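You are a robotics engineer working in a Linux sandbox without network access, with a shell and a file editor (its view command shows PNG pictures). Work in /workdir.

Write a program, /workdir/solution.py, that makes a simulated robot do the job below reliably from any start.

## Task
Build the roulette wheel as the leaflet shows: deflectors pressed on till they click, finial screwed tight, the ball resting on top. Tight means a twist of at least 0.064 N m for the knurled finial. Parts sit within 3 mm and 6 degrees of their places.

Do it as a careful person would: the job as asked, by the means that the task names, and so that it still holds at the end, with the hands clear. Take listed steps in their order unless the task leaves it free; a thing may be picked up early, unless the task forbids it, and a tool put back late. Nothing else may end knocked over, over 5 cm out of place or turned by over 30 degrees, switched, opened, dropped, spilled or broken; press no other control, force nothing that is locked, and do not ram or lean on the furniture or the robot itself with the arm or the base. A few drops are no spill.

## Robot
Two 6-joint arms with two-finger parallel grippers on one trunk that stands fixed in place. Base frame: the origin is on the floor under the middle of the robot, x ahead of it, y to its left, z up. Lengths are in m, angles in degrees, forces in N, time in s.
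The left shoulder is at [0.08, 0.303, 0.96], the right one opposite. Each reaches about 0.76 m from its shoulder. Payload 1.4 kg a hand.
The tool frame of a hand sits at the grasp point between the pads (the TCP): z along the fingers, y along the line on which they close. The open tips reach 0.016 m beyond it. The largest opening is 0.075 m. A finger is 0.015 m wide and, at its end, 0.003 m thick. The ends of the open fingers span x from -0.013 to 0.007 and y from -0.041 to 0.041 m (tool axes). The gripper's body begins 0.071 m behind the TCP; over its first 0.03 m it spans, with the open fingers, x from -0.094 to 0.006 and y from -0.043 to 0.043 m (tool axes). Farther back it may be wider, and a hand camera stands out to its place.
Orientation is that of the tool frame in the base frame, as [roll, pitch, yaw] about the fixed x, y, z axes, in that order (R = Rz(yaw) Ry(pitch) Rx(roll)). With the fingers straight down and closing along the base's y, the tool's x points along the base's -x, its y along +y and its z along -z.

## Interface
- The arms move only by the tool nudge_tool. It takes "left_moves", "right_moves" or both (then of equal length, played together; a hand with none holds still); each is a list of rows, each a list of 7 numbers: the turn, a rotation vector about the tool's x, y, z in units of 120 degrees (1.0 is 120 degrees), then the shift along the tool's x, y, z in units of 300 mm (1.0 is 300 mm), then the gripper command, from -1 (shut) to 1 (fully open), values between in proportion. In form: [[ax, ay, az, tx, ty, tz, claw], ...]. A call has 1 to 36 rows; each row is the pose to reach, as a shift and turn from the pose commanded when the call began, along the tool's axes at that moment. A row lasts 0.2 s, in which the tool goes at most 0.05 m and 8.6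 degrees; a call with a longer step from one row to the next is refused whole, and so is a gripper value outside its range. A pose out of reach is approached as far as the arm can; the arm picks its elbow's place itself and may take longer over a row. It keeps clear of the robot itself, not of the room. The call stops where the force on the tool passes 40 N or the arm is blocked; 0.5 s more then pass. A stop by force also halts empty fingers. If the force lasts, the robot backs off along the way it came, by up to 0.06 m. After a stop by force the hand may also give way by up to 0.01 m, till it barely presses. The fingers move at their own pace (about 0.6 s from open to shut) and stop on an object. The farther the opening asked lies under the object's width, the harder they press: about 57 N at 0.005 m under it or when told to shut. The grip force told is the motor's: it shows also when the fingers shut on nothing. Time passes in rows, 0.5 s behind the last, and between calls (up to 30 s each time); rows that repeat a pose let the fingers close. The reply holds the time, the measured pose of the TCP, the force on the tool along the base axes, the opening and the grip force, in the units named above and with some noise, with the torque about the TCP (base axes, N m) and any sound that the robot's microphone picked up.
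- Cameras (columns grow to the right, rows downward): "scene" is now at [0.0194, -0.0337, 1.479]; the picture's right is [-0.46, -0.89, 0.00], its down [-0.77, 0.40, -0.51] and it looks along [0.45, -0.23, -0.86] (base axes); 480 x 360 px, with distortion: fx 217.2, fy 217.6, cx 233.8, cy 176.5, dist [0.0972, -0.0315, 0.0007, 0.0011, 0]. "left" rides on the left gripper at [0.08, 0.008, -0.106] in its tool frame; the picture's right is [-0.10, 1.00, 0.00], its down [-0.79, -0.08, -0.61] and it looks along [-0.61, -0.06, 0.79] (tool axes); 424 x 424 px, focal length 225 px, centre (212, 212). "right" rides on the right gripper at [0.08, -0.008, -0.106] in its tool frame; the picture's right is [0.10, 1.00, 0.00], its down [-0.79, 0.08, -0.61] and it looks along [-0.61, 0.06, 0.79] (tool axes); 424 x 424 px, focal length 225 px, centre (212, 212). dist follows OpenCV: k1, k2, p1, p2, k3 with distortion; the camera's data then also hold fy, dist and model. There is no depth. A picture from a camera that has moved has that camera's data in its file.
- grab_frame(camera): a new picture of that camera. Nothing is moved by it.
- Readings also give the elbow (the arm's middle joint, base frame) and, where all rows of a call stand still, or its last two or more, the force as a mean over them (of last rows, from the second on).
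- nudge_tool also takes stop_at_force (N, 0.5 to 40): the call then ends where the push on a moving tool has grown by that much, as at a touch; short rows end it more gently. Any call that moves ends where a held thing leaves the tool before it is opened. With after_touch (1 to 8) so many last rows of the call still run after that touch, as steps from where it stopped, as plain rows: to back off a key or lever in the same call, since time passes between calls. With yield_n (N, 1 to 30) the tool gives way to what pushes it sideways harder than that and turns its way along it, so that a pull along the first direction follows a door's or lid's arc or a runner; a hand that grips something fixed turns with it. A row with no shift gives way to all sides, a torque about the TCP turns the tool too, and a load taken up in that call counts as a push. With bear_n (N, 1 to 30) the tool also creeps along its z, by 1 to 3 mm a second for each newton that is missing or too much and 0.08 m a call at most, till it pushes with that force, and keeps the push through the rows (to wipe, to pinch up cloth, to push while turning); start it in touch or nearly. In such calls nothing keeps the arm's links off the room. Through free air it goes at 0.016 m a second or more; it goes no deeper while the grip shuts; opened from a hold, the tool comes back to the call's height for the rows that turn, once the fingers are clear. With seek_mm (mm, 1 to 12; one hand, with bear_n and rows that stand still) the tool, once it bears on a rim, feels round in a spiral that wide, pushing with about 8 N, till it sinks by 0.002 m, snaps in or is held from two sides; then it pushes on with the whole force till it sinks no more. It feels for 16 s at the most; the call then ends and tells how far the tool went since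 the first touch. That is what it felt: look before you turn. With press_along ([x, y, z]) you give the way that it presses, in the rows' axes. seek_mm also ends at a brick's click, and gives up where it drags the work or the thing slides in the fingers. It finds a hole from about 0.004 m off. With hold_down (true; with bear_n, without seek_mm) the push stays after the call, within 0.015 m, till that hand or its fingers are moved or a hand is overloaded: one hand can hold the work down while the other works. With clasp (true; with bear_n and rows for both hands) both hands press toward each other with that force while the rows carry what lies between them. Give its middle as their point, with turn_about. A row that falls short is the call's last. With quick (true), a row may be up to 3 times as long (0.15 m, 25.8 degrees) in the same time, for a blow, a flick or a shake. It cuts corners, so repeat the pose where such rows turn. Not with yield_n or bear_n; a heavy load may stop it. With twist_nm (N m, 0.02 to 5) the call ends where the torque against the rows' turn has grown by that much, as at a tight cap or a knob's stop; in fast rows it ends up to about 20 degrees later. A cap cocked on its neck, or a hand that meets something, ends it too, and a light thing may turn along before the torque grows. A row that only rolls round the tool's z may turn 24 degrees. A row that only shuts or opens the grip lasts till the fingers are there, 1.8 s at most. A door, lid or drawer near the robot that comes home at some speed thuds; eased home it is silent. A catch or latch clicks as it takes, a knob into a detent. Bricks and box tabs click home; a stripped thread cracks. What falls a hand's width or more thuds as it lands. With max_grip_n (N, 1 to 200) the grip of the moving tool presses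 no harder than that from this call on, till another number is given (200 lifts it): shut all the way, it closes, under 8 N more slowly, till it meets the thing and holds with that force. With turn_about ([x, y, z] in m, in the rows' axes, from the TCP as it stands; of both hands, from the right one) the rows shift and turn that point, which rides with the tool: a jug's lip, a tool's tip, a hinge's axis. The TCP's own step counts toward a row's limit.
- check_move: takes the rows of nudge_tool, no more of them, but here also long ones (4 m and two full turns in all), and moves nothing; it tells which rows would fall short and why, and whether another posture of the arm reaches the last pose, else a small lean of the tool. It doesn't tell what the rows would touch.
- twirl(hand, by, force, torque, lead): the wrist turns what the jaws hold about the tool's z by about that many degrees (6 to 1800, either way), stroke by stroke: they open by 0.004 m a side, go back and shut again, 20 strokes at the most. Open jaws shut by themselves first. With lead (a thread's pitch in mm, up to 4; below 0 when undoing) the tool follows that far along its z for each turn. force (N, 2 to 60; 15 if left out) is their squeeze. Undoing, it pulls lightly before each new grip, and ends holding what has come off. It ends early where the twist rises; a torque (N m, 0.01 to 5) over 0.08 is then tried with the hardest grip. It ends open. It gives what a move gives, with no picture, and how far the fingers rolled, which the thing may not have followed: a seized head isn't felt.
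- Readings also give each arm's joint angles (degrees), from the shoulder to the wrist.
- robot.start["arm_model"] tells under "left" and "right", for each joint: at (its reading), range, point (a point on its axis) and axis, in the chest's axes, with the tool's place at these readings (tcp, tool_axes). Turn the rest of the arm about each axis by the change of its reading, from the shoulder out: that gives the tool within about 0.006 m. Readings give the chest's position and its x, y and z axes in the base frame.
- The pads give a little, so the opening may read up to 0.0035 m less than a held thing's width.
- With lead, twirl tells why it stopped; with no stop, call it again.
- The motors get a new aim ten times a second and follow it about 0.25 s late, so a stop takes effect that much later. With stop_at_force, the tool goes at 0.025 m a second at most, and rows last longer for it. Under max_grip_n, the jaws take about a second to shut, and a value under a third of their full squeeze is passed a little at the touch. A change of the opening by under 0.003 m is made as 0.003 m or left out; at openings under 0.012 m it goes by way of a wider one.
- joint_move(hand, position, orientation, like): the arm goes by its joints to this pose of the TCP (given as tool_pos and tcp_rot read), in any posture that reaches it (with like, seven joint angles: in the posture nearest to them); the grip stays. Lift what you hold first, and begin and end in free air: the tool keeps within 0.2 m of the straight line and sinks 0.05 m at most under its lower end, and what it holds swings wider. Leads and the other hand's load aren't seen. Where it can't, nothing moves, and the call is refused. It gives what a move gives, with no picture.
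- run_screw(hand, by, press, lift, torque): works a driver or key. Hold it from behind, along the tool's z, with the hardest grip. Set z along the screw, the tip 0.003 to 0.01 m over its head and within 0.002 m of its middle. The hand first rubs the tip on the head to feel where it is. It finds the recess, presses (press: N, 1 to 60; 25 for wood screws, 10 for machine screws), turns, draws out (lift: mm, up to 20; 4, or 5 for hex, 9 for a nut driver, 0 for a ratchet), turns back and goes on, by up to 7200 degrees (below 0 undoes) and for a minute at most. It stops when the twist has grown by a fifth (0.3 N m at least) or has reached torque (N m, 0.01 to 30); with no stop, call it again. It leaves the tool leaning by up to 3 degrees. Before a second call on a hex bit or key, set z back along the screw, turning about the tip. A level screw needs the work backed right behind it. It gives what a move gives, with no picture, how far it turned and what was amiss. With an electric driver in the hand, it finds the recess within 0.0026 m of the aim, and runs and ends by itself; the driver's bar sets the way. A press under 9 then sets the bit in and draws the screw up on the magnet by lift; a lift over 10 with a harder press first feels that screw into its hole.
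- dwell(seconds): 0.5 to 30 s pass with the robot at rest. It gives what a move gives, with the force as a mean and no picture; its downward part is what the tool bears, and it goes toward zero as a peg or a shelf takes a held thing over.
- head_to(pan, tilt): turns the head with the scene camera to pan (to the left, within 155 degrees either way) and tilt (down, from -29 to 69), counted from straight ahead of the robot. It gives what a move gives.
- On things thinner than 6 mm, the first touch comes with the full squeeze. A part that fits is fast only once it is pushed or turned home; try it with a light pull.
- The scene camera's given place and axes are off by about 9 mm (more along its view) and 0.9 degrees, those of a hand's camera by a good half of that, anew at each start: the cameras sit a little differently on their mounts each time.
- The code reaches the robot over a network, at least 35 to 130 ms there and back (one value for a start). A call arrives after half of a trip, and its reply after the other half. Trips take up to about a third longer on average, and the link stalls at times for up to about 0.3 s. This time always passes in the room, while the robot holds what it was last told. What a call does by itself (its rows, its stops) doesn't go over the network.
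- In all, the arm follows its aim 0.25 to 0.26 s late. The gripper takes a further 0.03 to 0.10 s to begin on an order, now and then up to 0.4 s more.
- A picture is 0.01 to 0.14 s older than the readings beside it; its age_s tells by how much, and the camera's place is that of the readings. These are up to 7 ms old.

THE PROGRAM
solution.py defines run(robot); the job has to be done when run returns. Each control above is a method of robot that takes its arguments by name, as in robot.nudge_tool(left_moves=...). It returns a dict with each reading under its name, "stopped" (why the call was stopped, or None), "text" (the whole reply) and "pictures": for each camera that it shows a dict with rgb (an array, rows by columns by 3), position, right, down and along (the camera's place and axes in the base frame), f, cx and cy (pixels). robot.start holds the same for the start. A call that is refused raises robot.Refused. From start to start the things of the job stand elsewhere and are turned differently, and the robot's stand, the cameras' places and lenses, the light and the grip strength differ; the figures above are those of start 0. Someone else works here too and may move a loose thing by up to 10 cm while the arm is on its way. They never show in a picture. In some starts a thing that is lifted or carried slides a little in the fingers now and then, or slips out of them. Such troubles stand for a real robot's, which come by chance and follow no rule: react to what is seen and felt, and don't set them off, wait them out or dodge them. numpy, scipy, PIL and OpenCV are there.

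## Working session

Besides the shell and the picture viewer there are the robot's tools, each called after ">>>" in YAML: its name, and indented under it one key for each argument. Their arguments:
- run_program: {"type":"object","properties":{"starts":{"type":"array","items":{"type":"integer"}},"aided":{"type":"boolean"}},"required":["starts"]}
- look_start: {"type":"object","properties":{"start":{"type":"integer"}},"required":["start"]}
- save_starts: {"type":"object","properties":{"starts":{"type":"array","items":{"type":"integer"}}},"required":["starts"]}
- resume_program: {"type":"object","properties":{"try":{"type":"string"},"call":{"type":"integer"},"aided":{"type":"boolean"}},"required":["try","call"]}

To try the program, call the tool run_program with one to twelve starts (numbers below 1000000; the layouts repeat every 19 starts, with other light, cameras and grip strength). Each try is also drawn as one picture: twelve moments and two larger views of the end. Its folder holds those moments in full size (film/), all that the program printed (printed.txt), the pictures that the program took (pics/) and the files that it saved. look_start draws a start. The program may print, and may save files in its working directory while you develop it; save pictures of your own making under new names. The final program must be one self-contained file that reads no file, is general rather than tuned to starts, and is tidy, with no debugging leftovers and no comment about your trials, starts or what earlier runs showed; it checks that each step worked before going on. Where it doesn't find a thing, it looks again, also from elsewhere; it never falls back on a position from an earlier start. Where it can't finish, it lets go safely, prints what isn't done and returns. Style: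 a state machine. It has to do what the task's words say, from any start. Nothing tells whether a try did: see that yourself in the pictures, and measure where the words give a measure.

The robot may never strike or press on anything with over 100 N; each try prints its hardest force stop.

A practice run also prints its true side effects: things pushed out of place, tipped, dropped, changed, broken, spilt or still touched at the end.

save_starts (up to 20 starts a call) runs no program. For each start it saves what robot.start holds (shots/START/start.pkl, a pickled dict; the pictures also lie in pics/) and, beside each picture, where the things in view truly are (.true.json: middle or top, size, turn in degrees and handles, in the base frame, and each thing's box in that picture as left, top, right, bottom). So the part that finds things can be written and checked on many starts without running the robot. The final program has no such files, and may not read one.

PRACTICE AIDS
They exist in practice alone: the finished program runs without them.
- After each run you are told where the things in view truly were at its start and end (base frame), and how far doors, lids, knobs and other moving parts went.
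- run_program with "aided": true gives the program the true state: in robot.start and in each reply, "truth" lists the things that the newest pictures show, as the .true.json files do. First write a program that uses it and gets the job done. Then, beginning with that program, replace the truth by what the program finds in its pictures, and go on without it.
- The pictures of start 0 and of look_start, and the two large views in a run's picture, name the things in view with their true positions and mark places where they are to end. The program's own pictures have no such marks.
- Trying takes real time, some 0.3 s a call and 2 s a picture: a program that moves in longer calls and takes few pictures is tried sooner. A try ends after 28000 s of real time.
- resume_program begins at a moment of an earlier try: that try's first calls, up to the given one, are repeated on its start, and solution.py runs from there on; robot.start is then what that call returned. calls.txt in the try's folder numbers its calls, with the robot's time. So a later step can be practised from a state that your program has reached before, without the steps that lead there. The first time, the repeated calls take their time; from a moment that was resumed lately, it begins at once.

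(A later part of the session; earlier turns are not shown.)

```bash
cd /workdir; ls; cat mk.sh; wc -l src/* dev/*.py; cat src/a_math.py
```

```text
__pycache__
dev
layouts.txt
mk.sh
pics
runs
shots
solution.py
src
start0
#!/bin/bash
# usage: mk.sh [dev files...]   builds solution.py
cd /workdir
cat src/[a-y]_*.py > solution.py
if [ $# -eq 0 ]; then cat src/z_*.py >> solution.py; else for f in "$@"; do cat dev/$f.py >> solution.py; done; fi
python3 -m py_compile solution.py && wc -l solution.py
  185 src/a_math.py
  154 src/b_shapes.py
   94 src/c_models.py
  234 src/d_vision.py
  189 src/e_arm.py
  157 src/f_bench.py
   49 dev/ba.py
   65 dev/bowlba.py
   10 dev/data.py
   12 dev/e1.py
   20 dev/e2.py
   18 dev/e3.py
   15 dev/e4.py
   32 dev/e5.py
   26 dev/e6.py
   48 dev/edges.py
   10 dev/env.py
   30 dev/errfit.py
   33 dev/gripba.py
   51 dev/gripba2.py
   29 dev/kin.py
   35 dev/lib0.py
   35 dev/prof.py
   11 dev/rec.py
   40 dev/replay.py
   42 dev/slam.py
    9 dev/t2.py
   13 dev/t3.py
   13 dev/t4.py
   17 dev/t5.py
    9 dev/t6.py
   10 dev/t7.py
   15 dev/t8.py
    9 dev/t9.py
   29 dev/t_kin.py
   32 dev/x1.py
 1780 total
"""Builds the roulette wheel of the leaflet.

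Lengths are in metres and angles in radians.  A pose is a 4 x 4 matrix; "true" poses are those in
the table's frame, as the cameras measure them, "read" poses those that the motors report.
"""
import math
from dataclasses import dataclass, field

import cv2
import numpy as np
from scipy.spatial import ConvexHull
from scipy.spatial.transform import Rotation

MM = 1e-3
DEG = math.pi / 180
TABLE = 0.735
UP = np.array([0.0, 0.0, 1.0])


# ------------------------------------------------------------------------------------ geometry

def norm(v):
    return np.linalg.norm(v, axis=-1)


def unit(v):
    return v / (norm(v)[..., None] + 1e-12)


def dot(a, b):
    return (a * b).sum(-1)


def wrap(angle, period=2 * math.pi):
    return (angle + period / 2) % period - period / 2


def heading(v):
    return np.arctan2(v[..., 1], v[..., 0])


def level(angle):
    """The horizontal unit vector with this heading."""
    return np.stack([np.cos(angle), np.sin(angle), np.zeros_like(angle, float)], -1)


def rot(vector):
    vector = np.array(vector, float)
    return Rotation.from_rotvec(vector.reshape(-1, 3)).as_matrix().reshape(*vector.shape, 3)


def rotvec(R):
    return Rotation.from_matrix(R.reshape(-1, 3, 3).copy()).as_rotvec().reshape(R.shape[:-1])


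def pose(p=(0, 0, 0), R=np.eye(3)):
    p = np.asarray(p, float)
    T = np.zeros(np.broadcast_shapes(p.shape[:-1], R.shape[:-2]) + (4, 4))
    T[..., :3, :3], T[..., :3, 3], T[..., 3, 3] = R, p, 1
    return T


def pos(T):
    return T[..., :3, 3]


def axes(T):
    return T[..., :3, :3]


def inv(T):
    R = np.swapaxes(axes(T), -1, -2)
    return pose(-(R @ T[..., :3, 3:])[..., 0], R)


def apply(T, points):
    return points @ np.swapaxes(axes(T), -1, -2) + T[..., None, :3, 3]


def moved(T, step):
    """T shifted by step[:3] and turned about its own origin by step[3:], in the outer axes."""
    step = np.asarray(step, float)
    return pose(pos(T) + step[..., :3], rot(step[..., 3:]) @ axes(T))


def gap(A, B):
    """The step that takes pose B to pose A."""
    return np.concatenate([pos(A) - pos(B), rotvec(axes(A) @ np.swapaxes(axes(B), -1, -2))], -1)


def raised(T, height):
    return pose(pos(T) + np.multiply.outer(height, UP), axes(T))


def upright(p, yaw=0.0):
    return pose(p, rot(np.multiply.outer(yaw, UP)))


def tilt_of(T):
    return math.acos(np.clip(T[2, 2], -1, 1))


def hand_axes(yaw, pitch):
    """Fingers down, then tipped by pitch towards the heading yaw; the camera is on the other side."""
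    yaw, pitch = np.broadcast_arrays(np.asarray(yaw, float), np.asarray(pitch, float))
    y = level(yaw + math.pi / 2)
    z = np.sin(pitch)[..., None] * level(yaw) - np.cos(pitch)[..., None] * UP
    return np.stack([np.cross(y, z), y, z], -1)


def spread(shift, turn):
    return np.repeat([shift, turn], 3).astype(float)


# ---------------------------------------------------------------------------------- kinematics

class Chain:
    """One arm's six joints: swing, shoulder, elbow, wrist pitch, wrist yaw and roll."""
    SHOULDER, UPPER, FORE, ELBOW_BEND, WRIST = 0.02, 0.264, 0.2523, 13.77 * DEG, 0.0741
    TOOL = np.array([0.044, 0.0, 0.1663])
    LOW = np.array([-140, -88, 17, -88, -88, -118]) * DEG
    HIGH = np.array([140, 118, 175, 88, 88, 118]) * DEG
    MASSES = np.array([1.4, 1.0, 0.8, 0.9])

    def __init__(self, base):
        self.base = np.asarray(base, float)

    def frames(self, q):
        """The tool's pose, a point on each joint's axis, and the axes."""
        out, side = level(q[..., 0]), level(q[..., 0] + math.pi / 2)

        def along(angle):
            return np.sin(angle)[..., None] * out + np.cos(angle)[..., None] * UP

        shoulder = self.base + self.SHOULDER * out
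        elbow = shoulder + self.UPPER * along(q[..., 1])
        wrist = elbow + self.FORE * along(q[..., 1] + q[..., 2] - self.ELBOW_BEND)
        link = along(q[..., 1:4].sum(-1))
        centre = wrist + self.WRIST * link
        hinge = np.cross(link, side)
        z = np.cos(q[..., 4:5]) * link + np.sin(q[..., 4:5]) * side
        x = -np.cos(q[..., 5:]) * hinge - np.sin(q[..., 5:]) * np.cross(z, hinge)
        R = np.stack([x, np.cross(z, x), z], -1)
        points = np.stack([self.base + 0 * out, shoulder, elbow, wrist, centre, centre], -2)
        joints = np.stack([UP + 0 * out, side, side, side, hinge, z], -2)
        return pose(centre + R @ self.TOOL, R), points, joints

    def forward(self, q):
        return self.frames(q)[0]

    def jacobian(self, q):
        T, points, joints = self.frames(q)
        return np.hstack([np.cross(joints, pos(T) - points), joints]).T

    def weight_torques(self, q):
        T, points, joints = self.frames(q)
        p = np.moveaxis(points, -2, 0)
        centres = [(p[1] + p[2]) / 2, (p[2] + p[3]) / 2, p[4], (2 * p[4] + pos(T)) / 3]
        torques = np.zeros(q.shape)
        for centre, mass, last in zip(centres, self.MASSES, (2, 3, 4, 6)):
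            torques[..., :last] -= 9.81 * mass * dot(np.cross(centre[..., None, :] - points, UP), joints)[..., :last]
        return torques

    def inverse(self, T):
        """Joint angles with the elbow up; out of reach, the elbow's angle leaves its range."""
        x, z = T[..., :3, 0], T[..., :3, 2]
        centre = pos(T) - axes(T) @ self.TOOL - self.base
        swing = heading(centre)
        out, side = level(swing), level(swing + math.pi / 2)
        lean = np.arctan2(dot(z, out), z[..., 2]) % (2 * math.pi)
        r = dot(centre, out) - self.SHOULDER - self.WRIST * np.sin(lean)
        h = centre[..., 2] - self.WRIST * np.cos(lean)
        cosine = (r * r + h * h - self.UPPER ** 2 - self.FORE ** 2) / (2 * self.UPPER * self.FORE)
        bend = np.arccos(np.clip(cosine, -1, 1))
        shoulder = np.arctan2(r, h) - np.arctan2(self.FORE * np.sin(bend),
                                                 self.UPPER + self.FORE * np.cos(bend))
        elbow = bend + self.ELBOW_BEND - np.maximum(cosine - 1, 0)
        hinge = unit(np.cross(z, side))
        roll = np.arctan2(-dot(x, np.cross(z, hinge)), -dot(x, hinge))
        yaw = np.arcsin(np.clip(dot(z, side), -1, 1))
        return np.stack([swing, shoulder, elbow, lean - shoulder - elbow, yaw, roll], -1)

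    def slack(self, q):
        """How far the joints are from the ends of their ranges."""
        return np.minimum(q - self.LOW, self.HIGH - q).min(-1)
```

```bash
cd /workdir; cat src/b_shapes.py src/c_models.py
```

```text
# -------------------------------------------------------------------------------------- shapes
# A solid tells its signed distance from points, and the edges that it shows to an eye, as rows of
# point, tangent and side: 1 or -1 where it is known which side of the edge is brighter, else 0.

NO_EDGES = np.zeros((0, 7))


def line_edge(a, b, spacing, side=0):
    count = max(1, round(norm(b - a) / spacing))
    points = a + np.outer((np.arange(count) + 0.5) / count, b - a)
    return np.column_stack([points, np.tile(unit(b - a), (count, 1)), np.full(count, side)])


def ring_edge(radius, height, spacing, side=0):
    count = int(np.clip(2 * math.pi * radius / spacing, 10, 100))
    angle = np.arange(count) * 2 * math.pi / count
    return np.column_stack([radius * level(angle) + height * UP, level(angle + math.pi / 2),
                            np.full(count, side)])


def carry_edges(T, edges):
    return np.column_stack([apply(T, edges[:, :3]), edges[:, 3:6] @ axes(T).T, edges[:, 6]])


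class Lathe:
    """A solid of revolution, from its outline: radius and height in mm, anticlockwise.

    A third number marks a corner that shows as an edge, and gives its side (1: brighter inside).
    """
    CELL, MARGIN = 0.1 * MM, 30

    def __init__(self, *outline, sides=True):
        self.sides = sides
        self.corners = np.array([c[:2] for c in outline], float) * MM
        self.creases = [(c[0] * MM, c[1] * MM, c[2]) for c in outline if len(c) > 2]
        cells = np.round(self.corners / self.CELL).astype(np.int32) + self.MARGIN
        cells[self.corners[:, 0] == 0, 0] = 0
        solid = np.zeros(cells.max(0)[::-1] + self.MARGIN, np.uint8)
        cv2.fillPoly(solid, [cells], 1)
        self.map = self.CELL * (cv2.distanceTransform(1 - solid, cv2.DIST_L2, 5)
                                - cv2.distanceTransform(solid, cv2.DIST_L2, 5))
        self.points = np.vstack([ring_edge(r, z, 4 * MM)[:, :3] for r, z in self.corners])

    def distance(self, p):
        column = np.hypot(p[..., 0], p[..., 1]) / self.CELL + self.MARGIN
        row = p[..., 2] / self.CELL + self.MARGIN
        i, j = np.clip(row, 0, len(self.map) - 1), np.minimum(column, self.map.shape[1] - 1)
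        near = self.map[(i + 0.5).astype(int), (j + 0.5).astype(int)]
        beyond = np.hypot(row - i, column - j) * self.CELL
        return np.where(beyond > 0, np.hypot(near, beyond), near)

    def edges(self, eye, spacing):
        found = [NO_EDGES] + [ring_edge(r, z, spacing, side) for r, z, side in self.creases]
        for (r0, z0), (r1, z1) in zip(self.corners, np.roll(self.corners, -1, 0)):
            if self.sides and z1 - z0 > 2 * MM:
                cosine = (r0 + (r1 - r0) / (z1 - z0) * (eye[2] - z0)) / max(norm(eye[:2]), 1e-6)
                for sign in (1, -1) if abs(cosine) < 1 else ():
                    out = level(heading(eye) + sign * math.acos(cosine))
                    found.append(line_edge(r0 * out + z0 * UP, r1 * out + z1 * UP, spacing))
        return np.vstack(found)


class Block:
    """The convex hull of some corners, given in mm."""

    def __init__(self, corners, spacing=4 * MM):
        hull = ConvexHull(np.array(corners, float) * MM)
        self.corners = hull.points
        self.planes = np.unique(hull.equations.round(6), axis=0)
        self.creases = [hull.points[np.delete(hull.simplices[face], k)]
                        for face, others in enumerate(hull.neighbors) for k, other in enumerate(others)
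                        if other > face and hull.equations[face, :3] @ hull.equations[other, :3] < 0.97]
        self.points = np.vstack([self.corners, self.edges(None, spacing)[:, :3]])

    def distance(self, p):
        return (p @ self.planes[:, :3].T + self.planes[:, 3]).max(-1)

    def edges(self, eye, spacing):
        return np.vstack([line_edge(a, b, spacing) for a, b in self.creases])


class Ball:
    def __init__(self, radius, side=0):
        self.radius, self.side = radius * MM, side
        self.points = self.radius * unit(np.array([p for p in np.ndindex(3, 3, 3) if p != (1, 1, 1)]) - 1.0)

    def distance(self, p):
        return norm(p) - self.radius

    def edges(self, eye, spacing):
        height = self.radius ** 2 / max(norm(eye), 1.1 * self.radius)
        ring = ring_edge(math.sqrt(self.radius ** 2 - height ** 2), height, spacing, self.side)
        return carry_edges(pose(R=swing_onto(UP, eye)), ring)


class Wire:
    """Straight edges alone, for things whose volume does not matter."""

    def __init__(self, lines):
        self.lines = np.array(lines, float)
        self.points = self.lines.reshape(-1, 3)

    def distance(self, p):
        return np.ones(p.shape[:-1])

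    def edges(self, eye, spacing):
        return np.vstack([line_edge(a, b, spacing) for a, b in self.lines])


def swing_onto(a, b):
    """The least rotation that turns direction a into direction b."""
    axis = np.cross(a, b)
    return rot(unit(axis) * np.arctan2(norm(axis), dot(a, b))[..., None])


class Shape:
    """A union of solids, each given alone or with its pose."""

    def __init__(self, *solids):
        self.solids = [s if isinstance(s, tuple) else (s, np.eye(4)) for s in solids]
        self.points = np.vstack([apply(T, solid.points) for solid, T in self.solids])
        self.centre = (self.points.min(0) + self.points.max(0)) / 2
        self.reach = norm(self.points - self.centre).max()

    def distance(self, p):
        return np.min([solid.distance((p - pos(T)) @ axes(T)) for solid, T in self.solids], 0)

    def hides(self, points, eye):
        """Which of the points this shape hides from the eye."""
        ray = unit(eye - points)
        nearest = dot(self.centre - points, ray)
        half = np.sqrt(np.maximum(self.reach ** 2 - dot(self.centre - points, self.centre - points)
                                  + nearest ** 2, 0))
        enter, leave = np.maximum(nearest - half, 0), np.minimum(nearest + half, norm(eye - points))
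        hidden = leave > enter
        along = enter[hidden, None] + np.outer((leave - enter)[hidden], np.linspace(0.08, 1, 40) ** 1.7)
        inside = self.distance(points[hidden, None] + along[..., None] * ray[hidden, None]) < -0.3 * MM
        hidden[hidden] = inside.any(1)
        return hidden

    def edges(self, eye, spacing):
        edges = np.vstack([carry_edges(T, solid.edges((eye - pos(T)) @ axes(T), spacing))
                           for solid, T in self.solids])
        return edges[~self.hides(edges[:, :3], eye)]


def box(xs, ys, zs):
    return [(x, y, z) for x in xs for y in ys for z in zs]


def at_mm(x, y, z, turn=(0, 0, 0)):
    return pose(np.array([x, y, z]) * MM, rot(turn))


# ----------------------------------------------------------------- the kit, the leaflet, the hand

QUARTERS = np.arange(4) * math.pi / 2
PEG_RADIUS, PEG_TOP, SPINDLE_TOP = 104 * MM, 52 * MM, 124 * MM

DISH = Lathe((0, 0), (120, 0), (136, 15), (139, 40), (139, 60), (132, 66), (124.2, 63.4, 1),
             (122, 54), (87.5, 45.2, -1), (87.5, 12), (0, 12), sides=False)
SPINDLE = Lathe((0, 12), (5, 12), (5, 112), (3, 114), (3, 124), (0, 124), sides=False)
PEGS = [(Lathe((0, -1), (5.55, -1), (5.55, 0, 0), (0, 0)), pose(PEG_RADIUS * level(a) + 51.8 * MM * UP))
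        for a in QUARTERS]
BOWL = Shape(DISH, SPINDLE, *PEGS)
BARE_BOWL, PEGS_ALONE = Shape(DISH), Shape(*PEGS)
LEAFLET = Shape(Block(box((-210, 210), (-96.5, 96.5), (0,)) + box((-210, 210), (92,), (265,)), 0.02))

SPACER = Shape(Lathe((5.1, 0), (11, 0, 0), (11.1, 11.8, 0), (5.1, 11.4, -1)))
BEARING = Shape(Lathe((5, 0), (15, 0), (15, 10, 0), (11.9, 10, 0), (7.4, 10, 0), (4.9, 9.4, 0)))
WHEEL = Shape(Lathe((5, 0), (85, 0), (85, 10, 0), (48.5, 10, 0), (12.2, 10), (12.2, 34, 0), (5, 34, 0)))
CONE = Shape(Lathe((12.3, 0), (49, 0), (49, 2, 0), (18.3, 16, 0), (17.3, 28, 0), (12.3, 28, 0)))
TURRET = Shape(Lathe((5.2, 0), (18.2, 0, 0), (18.2, 2, 0), (11, 7.4, 0), (11, 21), (14.5, 23.5), (14.5, 25, 0),
                     (5.2, 25, 0)))
CROSS = Shape(
    Lathe((5.4, 0), (11.4, 0, 0), (11.4, 10, 0), (5.4, 10, 0)),
    *[(Lathe((0, 10), (2.3, 10), (2.3, 38), (0, 38)), pose(5.3 * MM * UP, swing_onto(UP, level(a))))
      for a in QUARTERS + math.pi / 4],
    *[(Ball(4.5), pose(41.3 * MM * level(a) + 5.3 * MM * UP)) for a in QUARTERS + math.pi / 4])
COLLAR = Shape(Lathe((5.3, 0), (10, 0, 0), (10.2, 6.9, 0), (5.3, 6.7, 0)))
FINIAL = Shape(Lathe((3, 0), (13.1, 0, 0), (13.1, 17.4, 0), (9.2, 24, 0), (5.5, 24, 0), (0, 18), (0, 14), (3, 14)))
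BALL = Shape((Ball(8.1, 1), at_mm(0, 0, 8)))
STAND = Shape(Lathe((0, 0), (16, 0), (16, 4, 0), (7.3, 4, 0), (7.3, 12, 0), (0, 9)))


def diamond(length, flank, width, height):
    return box((-length, length), (0,), (height,)) + box((-flank, flank), (-width, width), (height,))


DEFLECTOR = Shape(Block(diamond(12.7, 4.1, 6.2, 0) + diamond(12.7, 4.1, 6.2, 7) + diamond(9.3, 2.9, 4.4, 10.3)))

# The hand, in the tool's frame; a finger's y counts from its pad.
FULL_OPENING, TIP = 0.075, 0.016
FINGER = Block([(6.4, 0, 16), (6.4, 3, 16), (-7.2, 0, 16), (-7.2, 3, 16), (6, 7.5, -11), (6, 23, -48),
                (9.4, 22, -56), (6, 0, -56), (-62, 0, -48), (-62, 20, -52)])
FINGER_LINES = np.array([[(5.8, 3.2, 13.4), (5.8, 6.8, -6.8)], [(5.8, 8.7, -13.8), (5.85, 21.25, -44.0)],
                         [(6.6, 22.45, -49.1), (9.0, 21.3, -54.2)], [(3.0, -0.4, 14.25), (-4.5, -0.2, 14.4)],
                         [(-9.6, -0.05, 11.75), (-40.3, 1.5, -23.4)]]) * MM
PALM_LINE = np.array([(4.4, -19, -75), (4.6, 34, -75)]) * MM
PALM = Block(box((-94, 6), (-46, 46), (-58, -101)), 8 * MM)
MOTOR = Block(box((-74, -14), (-30, 30), (-101, -200)), 15 * MM)
CAMERA = Block(box((70, 100), (-23, 23), (-97, -127)), 8 * MM)
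CAMERA_BAR = Block(box((-14, 80), (-12, 12), (-110, -122)), 10 * MM)


def sides(points, opening):
    """Points of one finger, for both fingers."""
    return [(points + [0, opening / 2, 0]) * [1, sign, 1] for sign in (1, -1)]


def hand_points(opening):
    return np.vstack(sides(FINGER.points, opening) + [b.points for b in (PALM, MOTOR, CAMERA, CAMERA_BAR)])


@dataclass(eq=False)
class Thing:
    """A shape at a place: on the table, or relative to the arm or thing that carries it."""
    shape: Shape
    place: np.ndarray = None
    carrier: object = None

    @property
    def pose(self):
        return self.carrier.pose @ self.place if self.carrier else self.place

    @property
    def centre(self):
        return apply(self.pose, self.shape.centre[None])[0]

    def local(self, points):
        T = self.pose
        return (points - pos(T)) @ axes(T)

    def hand_over(self, carrier):
        T = self.pose
        self.carrier, self.place = carrier, inv(carrier.pose) @ T if carrier else T


def clearance(points, things, enough=0.03):
    """The least distance from the things for each set of points, told up to `enough`."""
    least = np.full(points.shape[:-1], float(enough))
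    for thing in things:
        near = norm(points - thing.centre) < thing.shape.reach + enough
        if near.any():
            least[near] = np.minimum(least[near], thing.shape.distance(thing.local(points[near])))
    return least.min(-1)
```

```bash
cd /workdir; cat src/d_vision.py
```

```text
# -------------------------------------------------------------------------------------- vision

def sample(image, pixels):
    """Bilinear values of an image at an array of (column, row) positions."""
    flat = pixels.reshape(-1, 2).astype(np.float32)
    padded = np.vstack([flat, np.zeros((-len(flat) % 1024 + 1024, 2), np.float32)]).reshape(-1, 1024, 2)
    values = cv2.remap(image, padded, None, cv2.INTER_LINEAR, borderMode=cv2.BORDER_REPLICATE)
    return values.reshape(padded.size // 2, -1)[:len(flat)].reshape(*pixels.shape[:-1], -1)


def grid(*ranges):
    return np.stack(np.meshgrid(*ranges, indexing='ij'), -1).reshape(-1, len(ranges))


def steps(reach, step):
    count = round(reach / step)
    return np.arange(-count, count + 1) * step


class View:
    """A picture with the pose of its pinhole camera."""

    def __init__(self, rgb, camera, focal, centre):
        self.image = rgb.astype(np.float32)
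        self.camera, self.focal, self.centre = camera, focal, np.asarray(centre, float)
        self.open = np.zeros(rgb.shape[:2], np.uint8)
        self.open[3:-3, 3:-3] = 1
        self.fields = {}
        self.grain = 1.5 * np.median(np.abs(cv2.Laplacian(self.image, cv2.CV_32F))) / 4.5

    @property
    def eye(self):
        return pos(self.camera)

    def project(self, points):
        local = (points - self.eye) @ axes(self.camera)
        return local[..., :2] / np.maximum(local[..., 2:], 1e-3) * self.focal + self.centre

    def land(self, pixels, height):
        """Where the rays of these pixels meet a level plane."""
        flat = (np.asarray(pixels, float) - self.centre) / self.focal
        rays = np.concatenate([flat, np.ones_like(flat[..., :1])], -1) @ axes(self.camera).T
        return self.eye + rays * (height - self.eye[2]) / np.minimum(rays[..., 2:], -1e-3)

    def cover(self, points, margin=2):
        """Leaves out the part of the picture that the convex hull of these points takes up."""
        hull = cv2.convexHull(np.int32(np.clip(self.project(points), -9999, 9999).round()))
        cv2.fillConvexPoly(self.open, hull, 0)
        cv2.polylines(self.open, [hull], True, 0, 2 * margin + 1)

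    def shows(self, pixels):
        return sample(self.open, pixels)[..., 0] > 0

    def in_sight(self, points, others):
        seen = self.shows(self.project(points))
        for other in others:
            seen[seen] = ~other.shape.hides(other.local(points[seen]), other.local(self.eye))
        return seen

    def field(self, blur):
        """The direction of the edge at each pixel, as its doubled angle, whatever the contrast."""
        if blur not in self.fields:
            gx, gy = (cv2.Sobel(self.image, cv2.CV_32F, *d, scale=0.125) for d in ((1, 0), (0, 1)))
            xx, yy, xy = dot(gx, gx), dot(gy, gy), dot(gx, gy)
            energy = cv2.GaussianBlur(xx + yy, (0, 0), 1.5) + 2 + 4 * self.grain ** 2
            angles = np.dstack([xx - yy, 2 * xy]) * (self.open / energy)[..., None]
            self.fields[blur] = cv2.GaussianBlur(angles.astype(np.float32), (0, 0), blur)
        return self.fields[blur]

    def outline(self, shape, T, others=(), every=2.5, whole=False):
        """The edges that the shape shows at this pose, in its own frame, `every` pixels apart."""
        eye = (self.eye - pos(T)) @ axes(T)
        edges = shape.edges(eye, every * norm(eye - shape.centre) / self.focal)
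        return edges if whole else edges[self.in_sight(apply(T, edges[:, :3]), others)]

    def trace(self, edges, T):
        """Pixels and normals of the edges; a normal points to the brighter side, where known."""
        pixels = self.project(apply(T, edges[:, :3]))
        along = unit(self.project(apply(T, edges[:, :3] + 1e-4 * edges[:, 3:6])) - pixels)
        return pixels, along[..., ::-1] * [1, -1] * np.where(edges[:, 6:] < 0, -1, 1)

    def agreement(self, pixels, normals, blur):
        """From -1 to 1: how well the picture's edges run along the given ones."""
        f, (x, y) = sample(self.field(blur), pixels), np.moveaxis(normals, -1, 0)
        return f[..., 0] * (x * x - y * y) + f[..., 1] * 2 * x * y

    def score(self, edges, T, blur=0.7):
        return self.agreement(*self.trace(edges, T), blur).sum(-1) / max(len(edges), 1)

    def score_shifts(self, edges, T, shifts, blur):
        normals = self.trace(edges, T)[1]
        pixels = self.project(apply(T, edges[:, :3]) + shifts[:, None])
        return self.agreement(pixels, normals, blur).sum(-1) / max(len(edges), 1)

    def edge_offsets(self, pixels, normals, sided, reach):
        """How far along each normal the likeliest edge lies, and its strength."""
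        span = np.arange(-reach - 1.5, reach + 1.51, 0.25)
        line = pixels[:, None] + span[:, None] * normals[:, None]
        across = normals[:, None, ::-1] * [1, -1]
        profile = sum(sample(self.image, line + k * across) for k in (-1, 0, 1)) / 3
        change, span = profile[:, 6:] - profile[:, :-6], span[3:-3]
        strength = np.where(sided[:, None] & (change.sum(-1) < 0), 0, norm(change))
        peak = np.zeros(strength.shape, bool)
        peak[:, 2:-2] = (strength[:, 2:-2] >= strength[:, 1:-3]) & (strength[:, 2:-2] > strength[:, 3:-1])
        best = np.argmax(peak * np.sqrt(strength) * np.exp(-0.5 * (span / (0.8 * reach)) ** 2), 1)
        rows, found = np.arange(len(best)), best > 0
        a, b, c = (strength[rows, np.maximum(best, 2) + k] for k in (-2, 0, 2))
        return span[best] + 0.5 * np.clip(0.5 * (a - c) / np.minimum(a - 2 * b + c, -1e-6), -1, 1), b * found

    def equations(self, edges, T, reach):
        """Linear equations for the step that lays the edges on the picture's."""
        pixels, normals = self.trace(edges, T)
        offsets, strength = self.edge_offsets(pixels, normals, edges[:, 6] != 0, reach)
        points = apply(T, edges[:, :3])
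        depth = (points - self.eye) @ self.camera[:3, 2]
        slope = np.column_stack([self.focal * normals, -dot(normals, pixels - self.centre)])
        slope = (slope / depth[:, None]) @ axes(self.camera).T
        weights = strength ** 2 / (strength ** 2 + (4 + 4 * self.grain) ** 2)
        return np.hstack([slope, np.cross(points - pos(T), slope)]), offsets, weights


@dataclass
class Fit:
    pose: np.ndarray
    covariance: np.ndarray
    score: float
    count: int


def fit(sights, start, prior, covariance, reaches, others=(), noise=0.5):
    """Refines a pose on the edges in (view, shape) pairs, from a prior pose and its covariance."""
    T, known = start, np.linalg.inv(covariance)
    total = known
    for reach in reaches:
        outlines = [(view, view.outline(shape, T, others)) for view, shape in sights]
        if sum(len(edges) for _, edges in outlines) < 8:
            return Fit(start, covariance, 0.0, 0)
        J, offsets, weights = map(np.concatenate, zip(*[view.equations(edges, T, reach)
                                                        for view, edges in outlines if len(edges)]))
        step = np.zeros(6)
        for scale in np.linspace(1, 0.3, 4) * reach:
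            w = weights / (1 + ((offsets - J @ step) / scale) ** 2) / noise ** 2
            total = known + (J.T * w) @ J
            step = np.linalg.solve(total, J.T @ (w * offsets) + known @ gap(prior, T))
        T = moved(T, step)
    score = sum(view.score(edges, T) * len(edges) for view, edges in outlines) / len(J)
    return Fit(T, np.linalg.inv(total), float(score), len(J))


def variances(*sigmas):
    return np.diag(np.hstack(sigmas) ** 2)


def standing(shift, turn):
    """The covariance of a pose that rests flat on the table."""
    return variances([shift, shift, 0.2 * MM, 0.1 * DEG, 0.1 * DEG, turn])


def camera_of(picture):
    R = np.column_stack([picture['right'], picture['down'], picture['along']])
    return pose(picture['position'], Rotation.from_matrix(R).as_matrix())


def head_view(picture):
    f, centre = picture['f'], np.array([picture['cx'], picture['cy']]) - 0.5
    lens = np.array([[f, 0, centre[0]], [0, picture.get('fy', f), centre[1]], [0, 0, 1]])
    square = np.array([[f, 0, centre[0]], [0, f, centre[1]], [0, 0, 1]])
    rgb = cv2.undistort(picture['rgb'], lens, np.asarray(picture.get('dist', np.zeros(5))), None, square)
    return View(rgb, camera_of(picture), f, centre)


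def fit_mount(nominal, shots):
    """The camera's pose on the hand, from the fingers' edges in (picture, opening) pairs."""
    sights = []
    for picture, opening in shots:
        lines = np.vstack(sides(FINGER_LINES, opening) + [PALM_LINE[None]])
        view = View(picture['rgb'], np.eye(4), picture['f'], (picture['cx'] - 0.5, picture['cy'] - 0.5))
        sights.append((view, Shape(Wire(apply(inv(nominal), lines)))))
    shifts = grid(steps(9 * MM, MM), steps(9 * MM, MM), steps(24 * MM, 1.5 * MM))
    scores = sum(view.score_shifts(view.outline(shape, np.eye(4), every=7), np.eye(4), shifts, 1.5)
                 for view, shape in sights[:3])
    found = fit(sights, pose(shifts[scores.argmax()]), np.eye(4), variances(spread(8 * MM, 0.4 * DEG)),
                (3, 2, 1.5, 1.5))
    return nominal @ inv(found.pose), found.score


def orange(colours):
    """From 0 to 1: how much a colour is that of light wood or brass."""
    r, g, b = np.moveaxis(colours, -1, 0)
    return np.clip(np.minimum((g - b) / (r + 25) / 0.15, (r - g) / (r + 25) / 0.12), 0, 1) * np.clip(r / 70, 0, 1)


def spot_bowl(view):
    """The bowl in a picture from afar: a ring of light wood, dark within and without."""
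    places = grid(np.arange(0.1, 1.0, 0.008), np.arange(-1.0, 1.0, 0.008), [TABLE])
    places = places[view.shows(view.project(places))]
    wood = (orange(view.image) * view.open).astype(np.float32)

    def share(radius, height):
        ring = radius * level(np.arange(24) * math.pi / 12) + height * UP
        return sample(wood, view.project(places[:, None] + ring)).mean((1, 2))

    scores = share(0.106, 0.052) - (share(0.06, 0.045) + share(0.155, 0.06)) / 2
    T = pose(places[scores.argmax()])
    found = fit([(view, BOWL)], T, T, variances([0.03, 0.03, 2 * MM], [0.01] * 3), (3, 2, 1.5))
    return pos(found.pose), scores.max()


def spot_leaflet(view, bowl):
    """The leaflet behind the bowl: a bright leaning rectangle that faces it."""
    light = np.log(view.image.min(-1) + 20).astype(np.float32)
    u, v = grid(np.linspace(-1, 1, 9), np.linspace(-1, 1, 7)).T
    rim = np.maximum(abs(u), abs(v)) == 1

    def face(grow):
        up = 0.5 + v[rim] * (0.5 + grow / 0.325)
        return np.column_stack([u[rim] * (0.21 + grow), 0.1885 * up - 0.0965, 0.265 * up])

    def contrast(T, width):
        inner, outer = (sample(light, view.project(apply(T, face(g))))[..., 0] for g in (-width, width))
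        return np.clip(inner - outer, -0.3, 0.8).mean(-1)

    yaw, aside, back = grid(heading(bowl) - math.pi / 2 + steps(100, 4) * DEG,
                            steps(0.21, 0.015), np.arange(0.24, 0.44, 0.015)).T
    T = upright(bowl + aside[:, None] * level(yaw) + back[:, None] * level(yaw + math.pi / 2), yaw)
    best = T[contrast(T, 0.016).argmax()]
    for size, width in ((0.005, 0.009), (0.002, 0.005)):
        x, y, yaw = grid(steps(4, 1), steps(4, 1), steps(4, 1)).T * size
        T = moved(best, np.column_stack([x, y, 0 * x, 0 * x, 0 * x, 4 * yaw]))
        scores = contrast(T, width)
        best = T[scores.argmax()]
    return best, scores.max()
```

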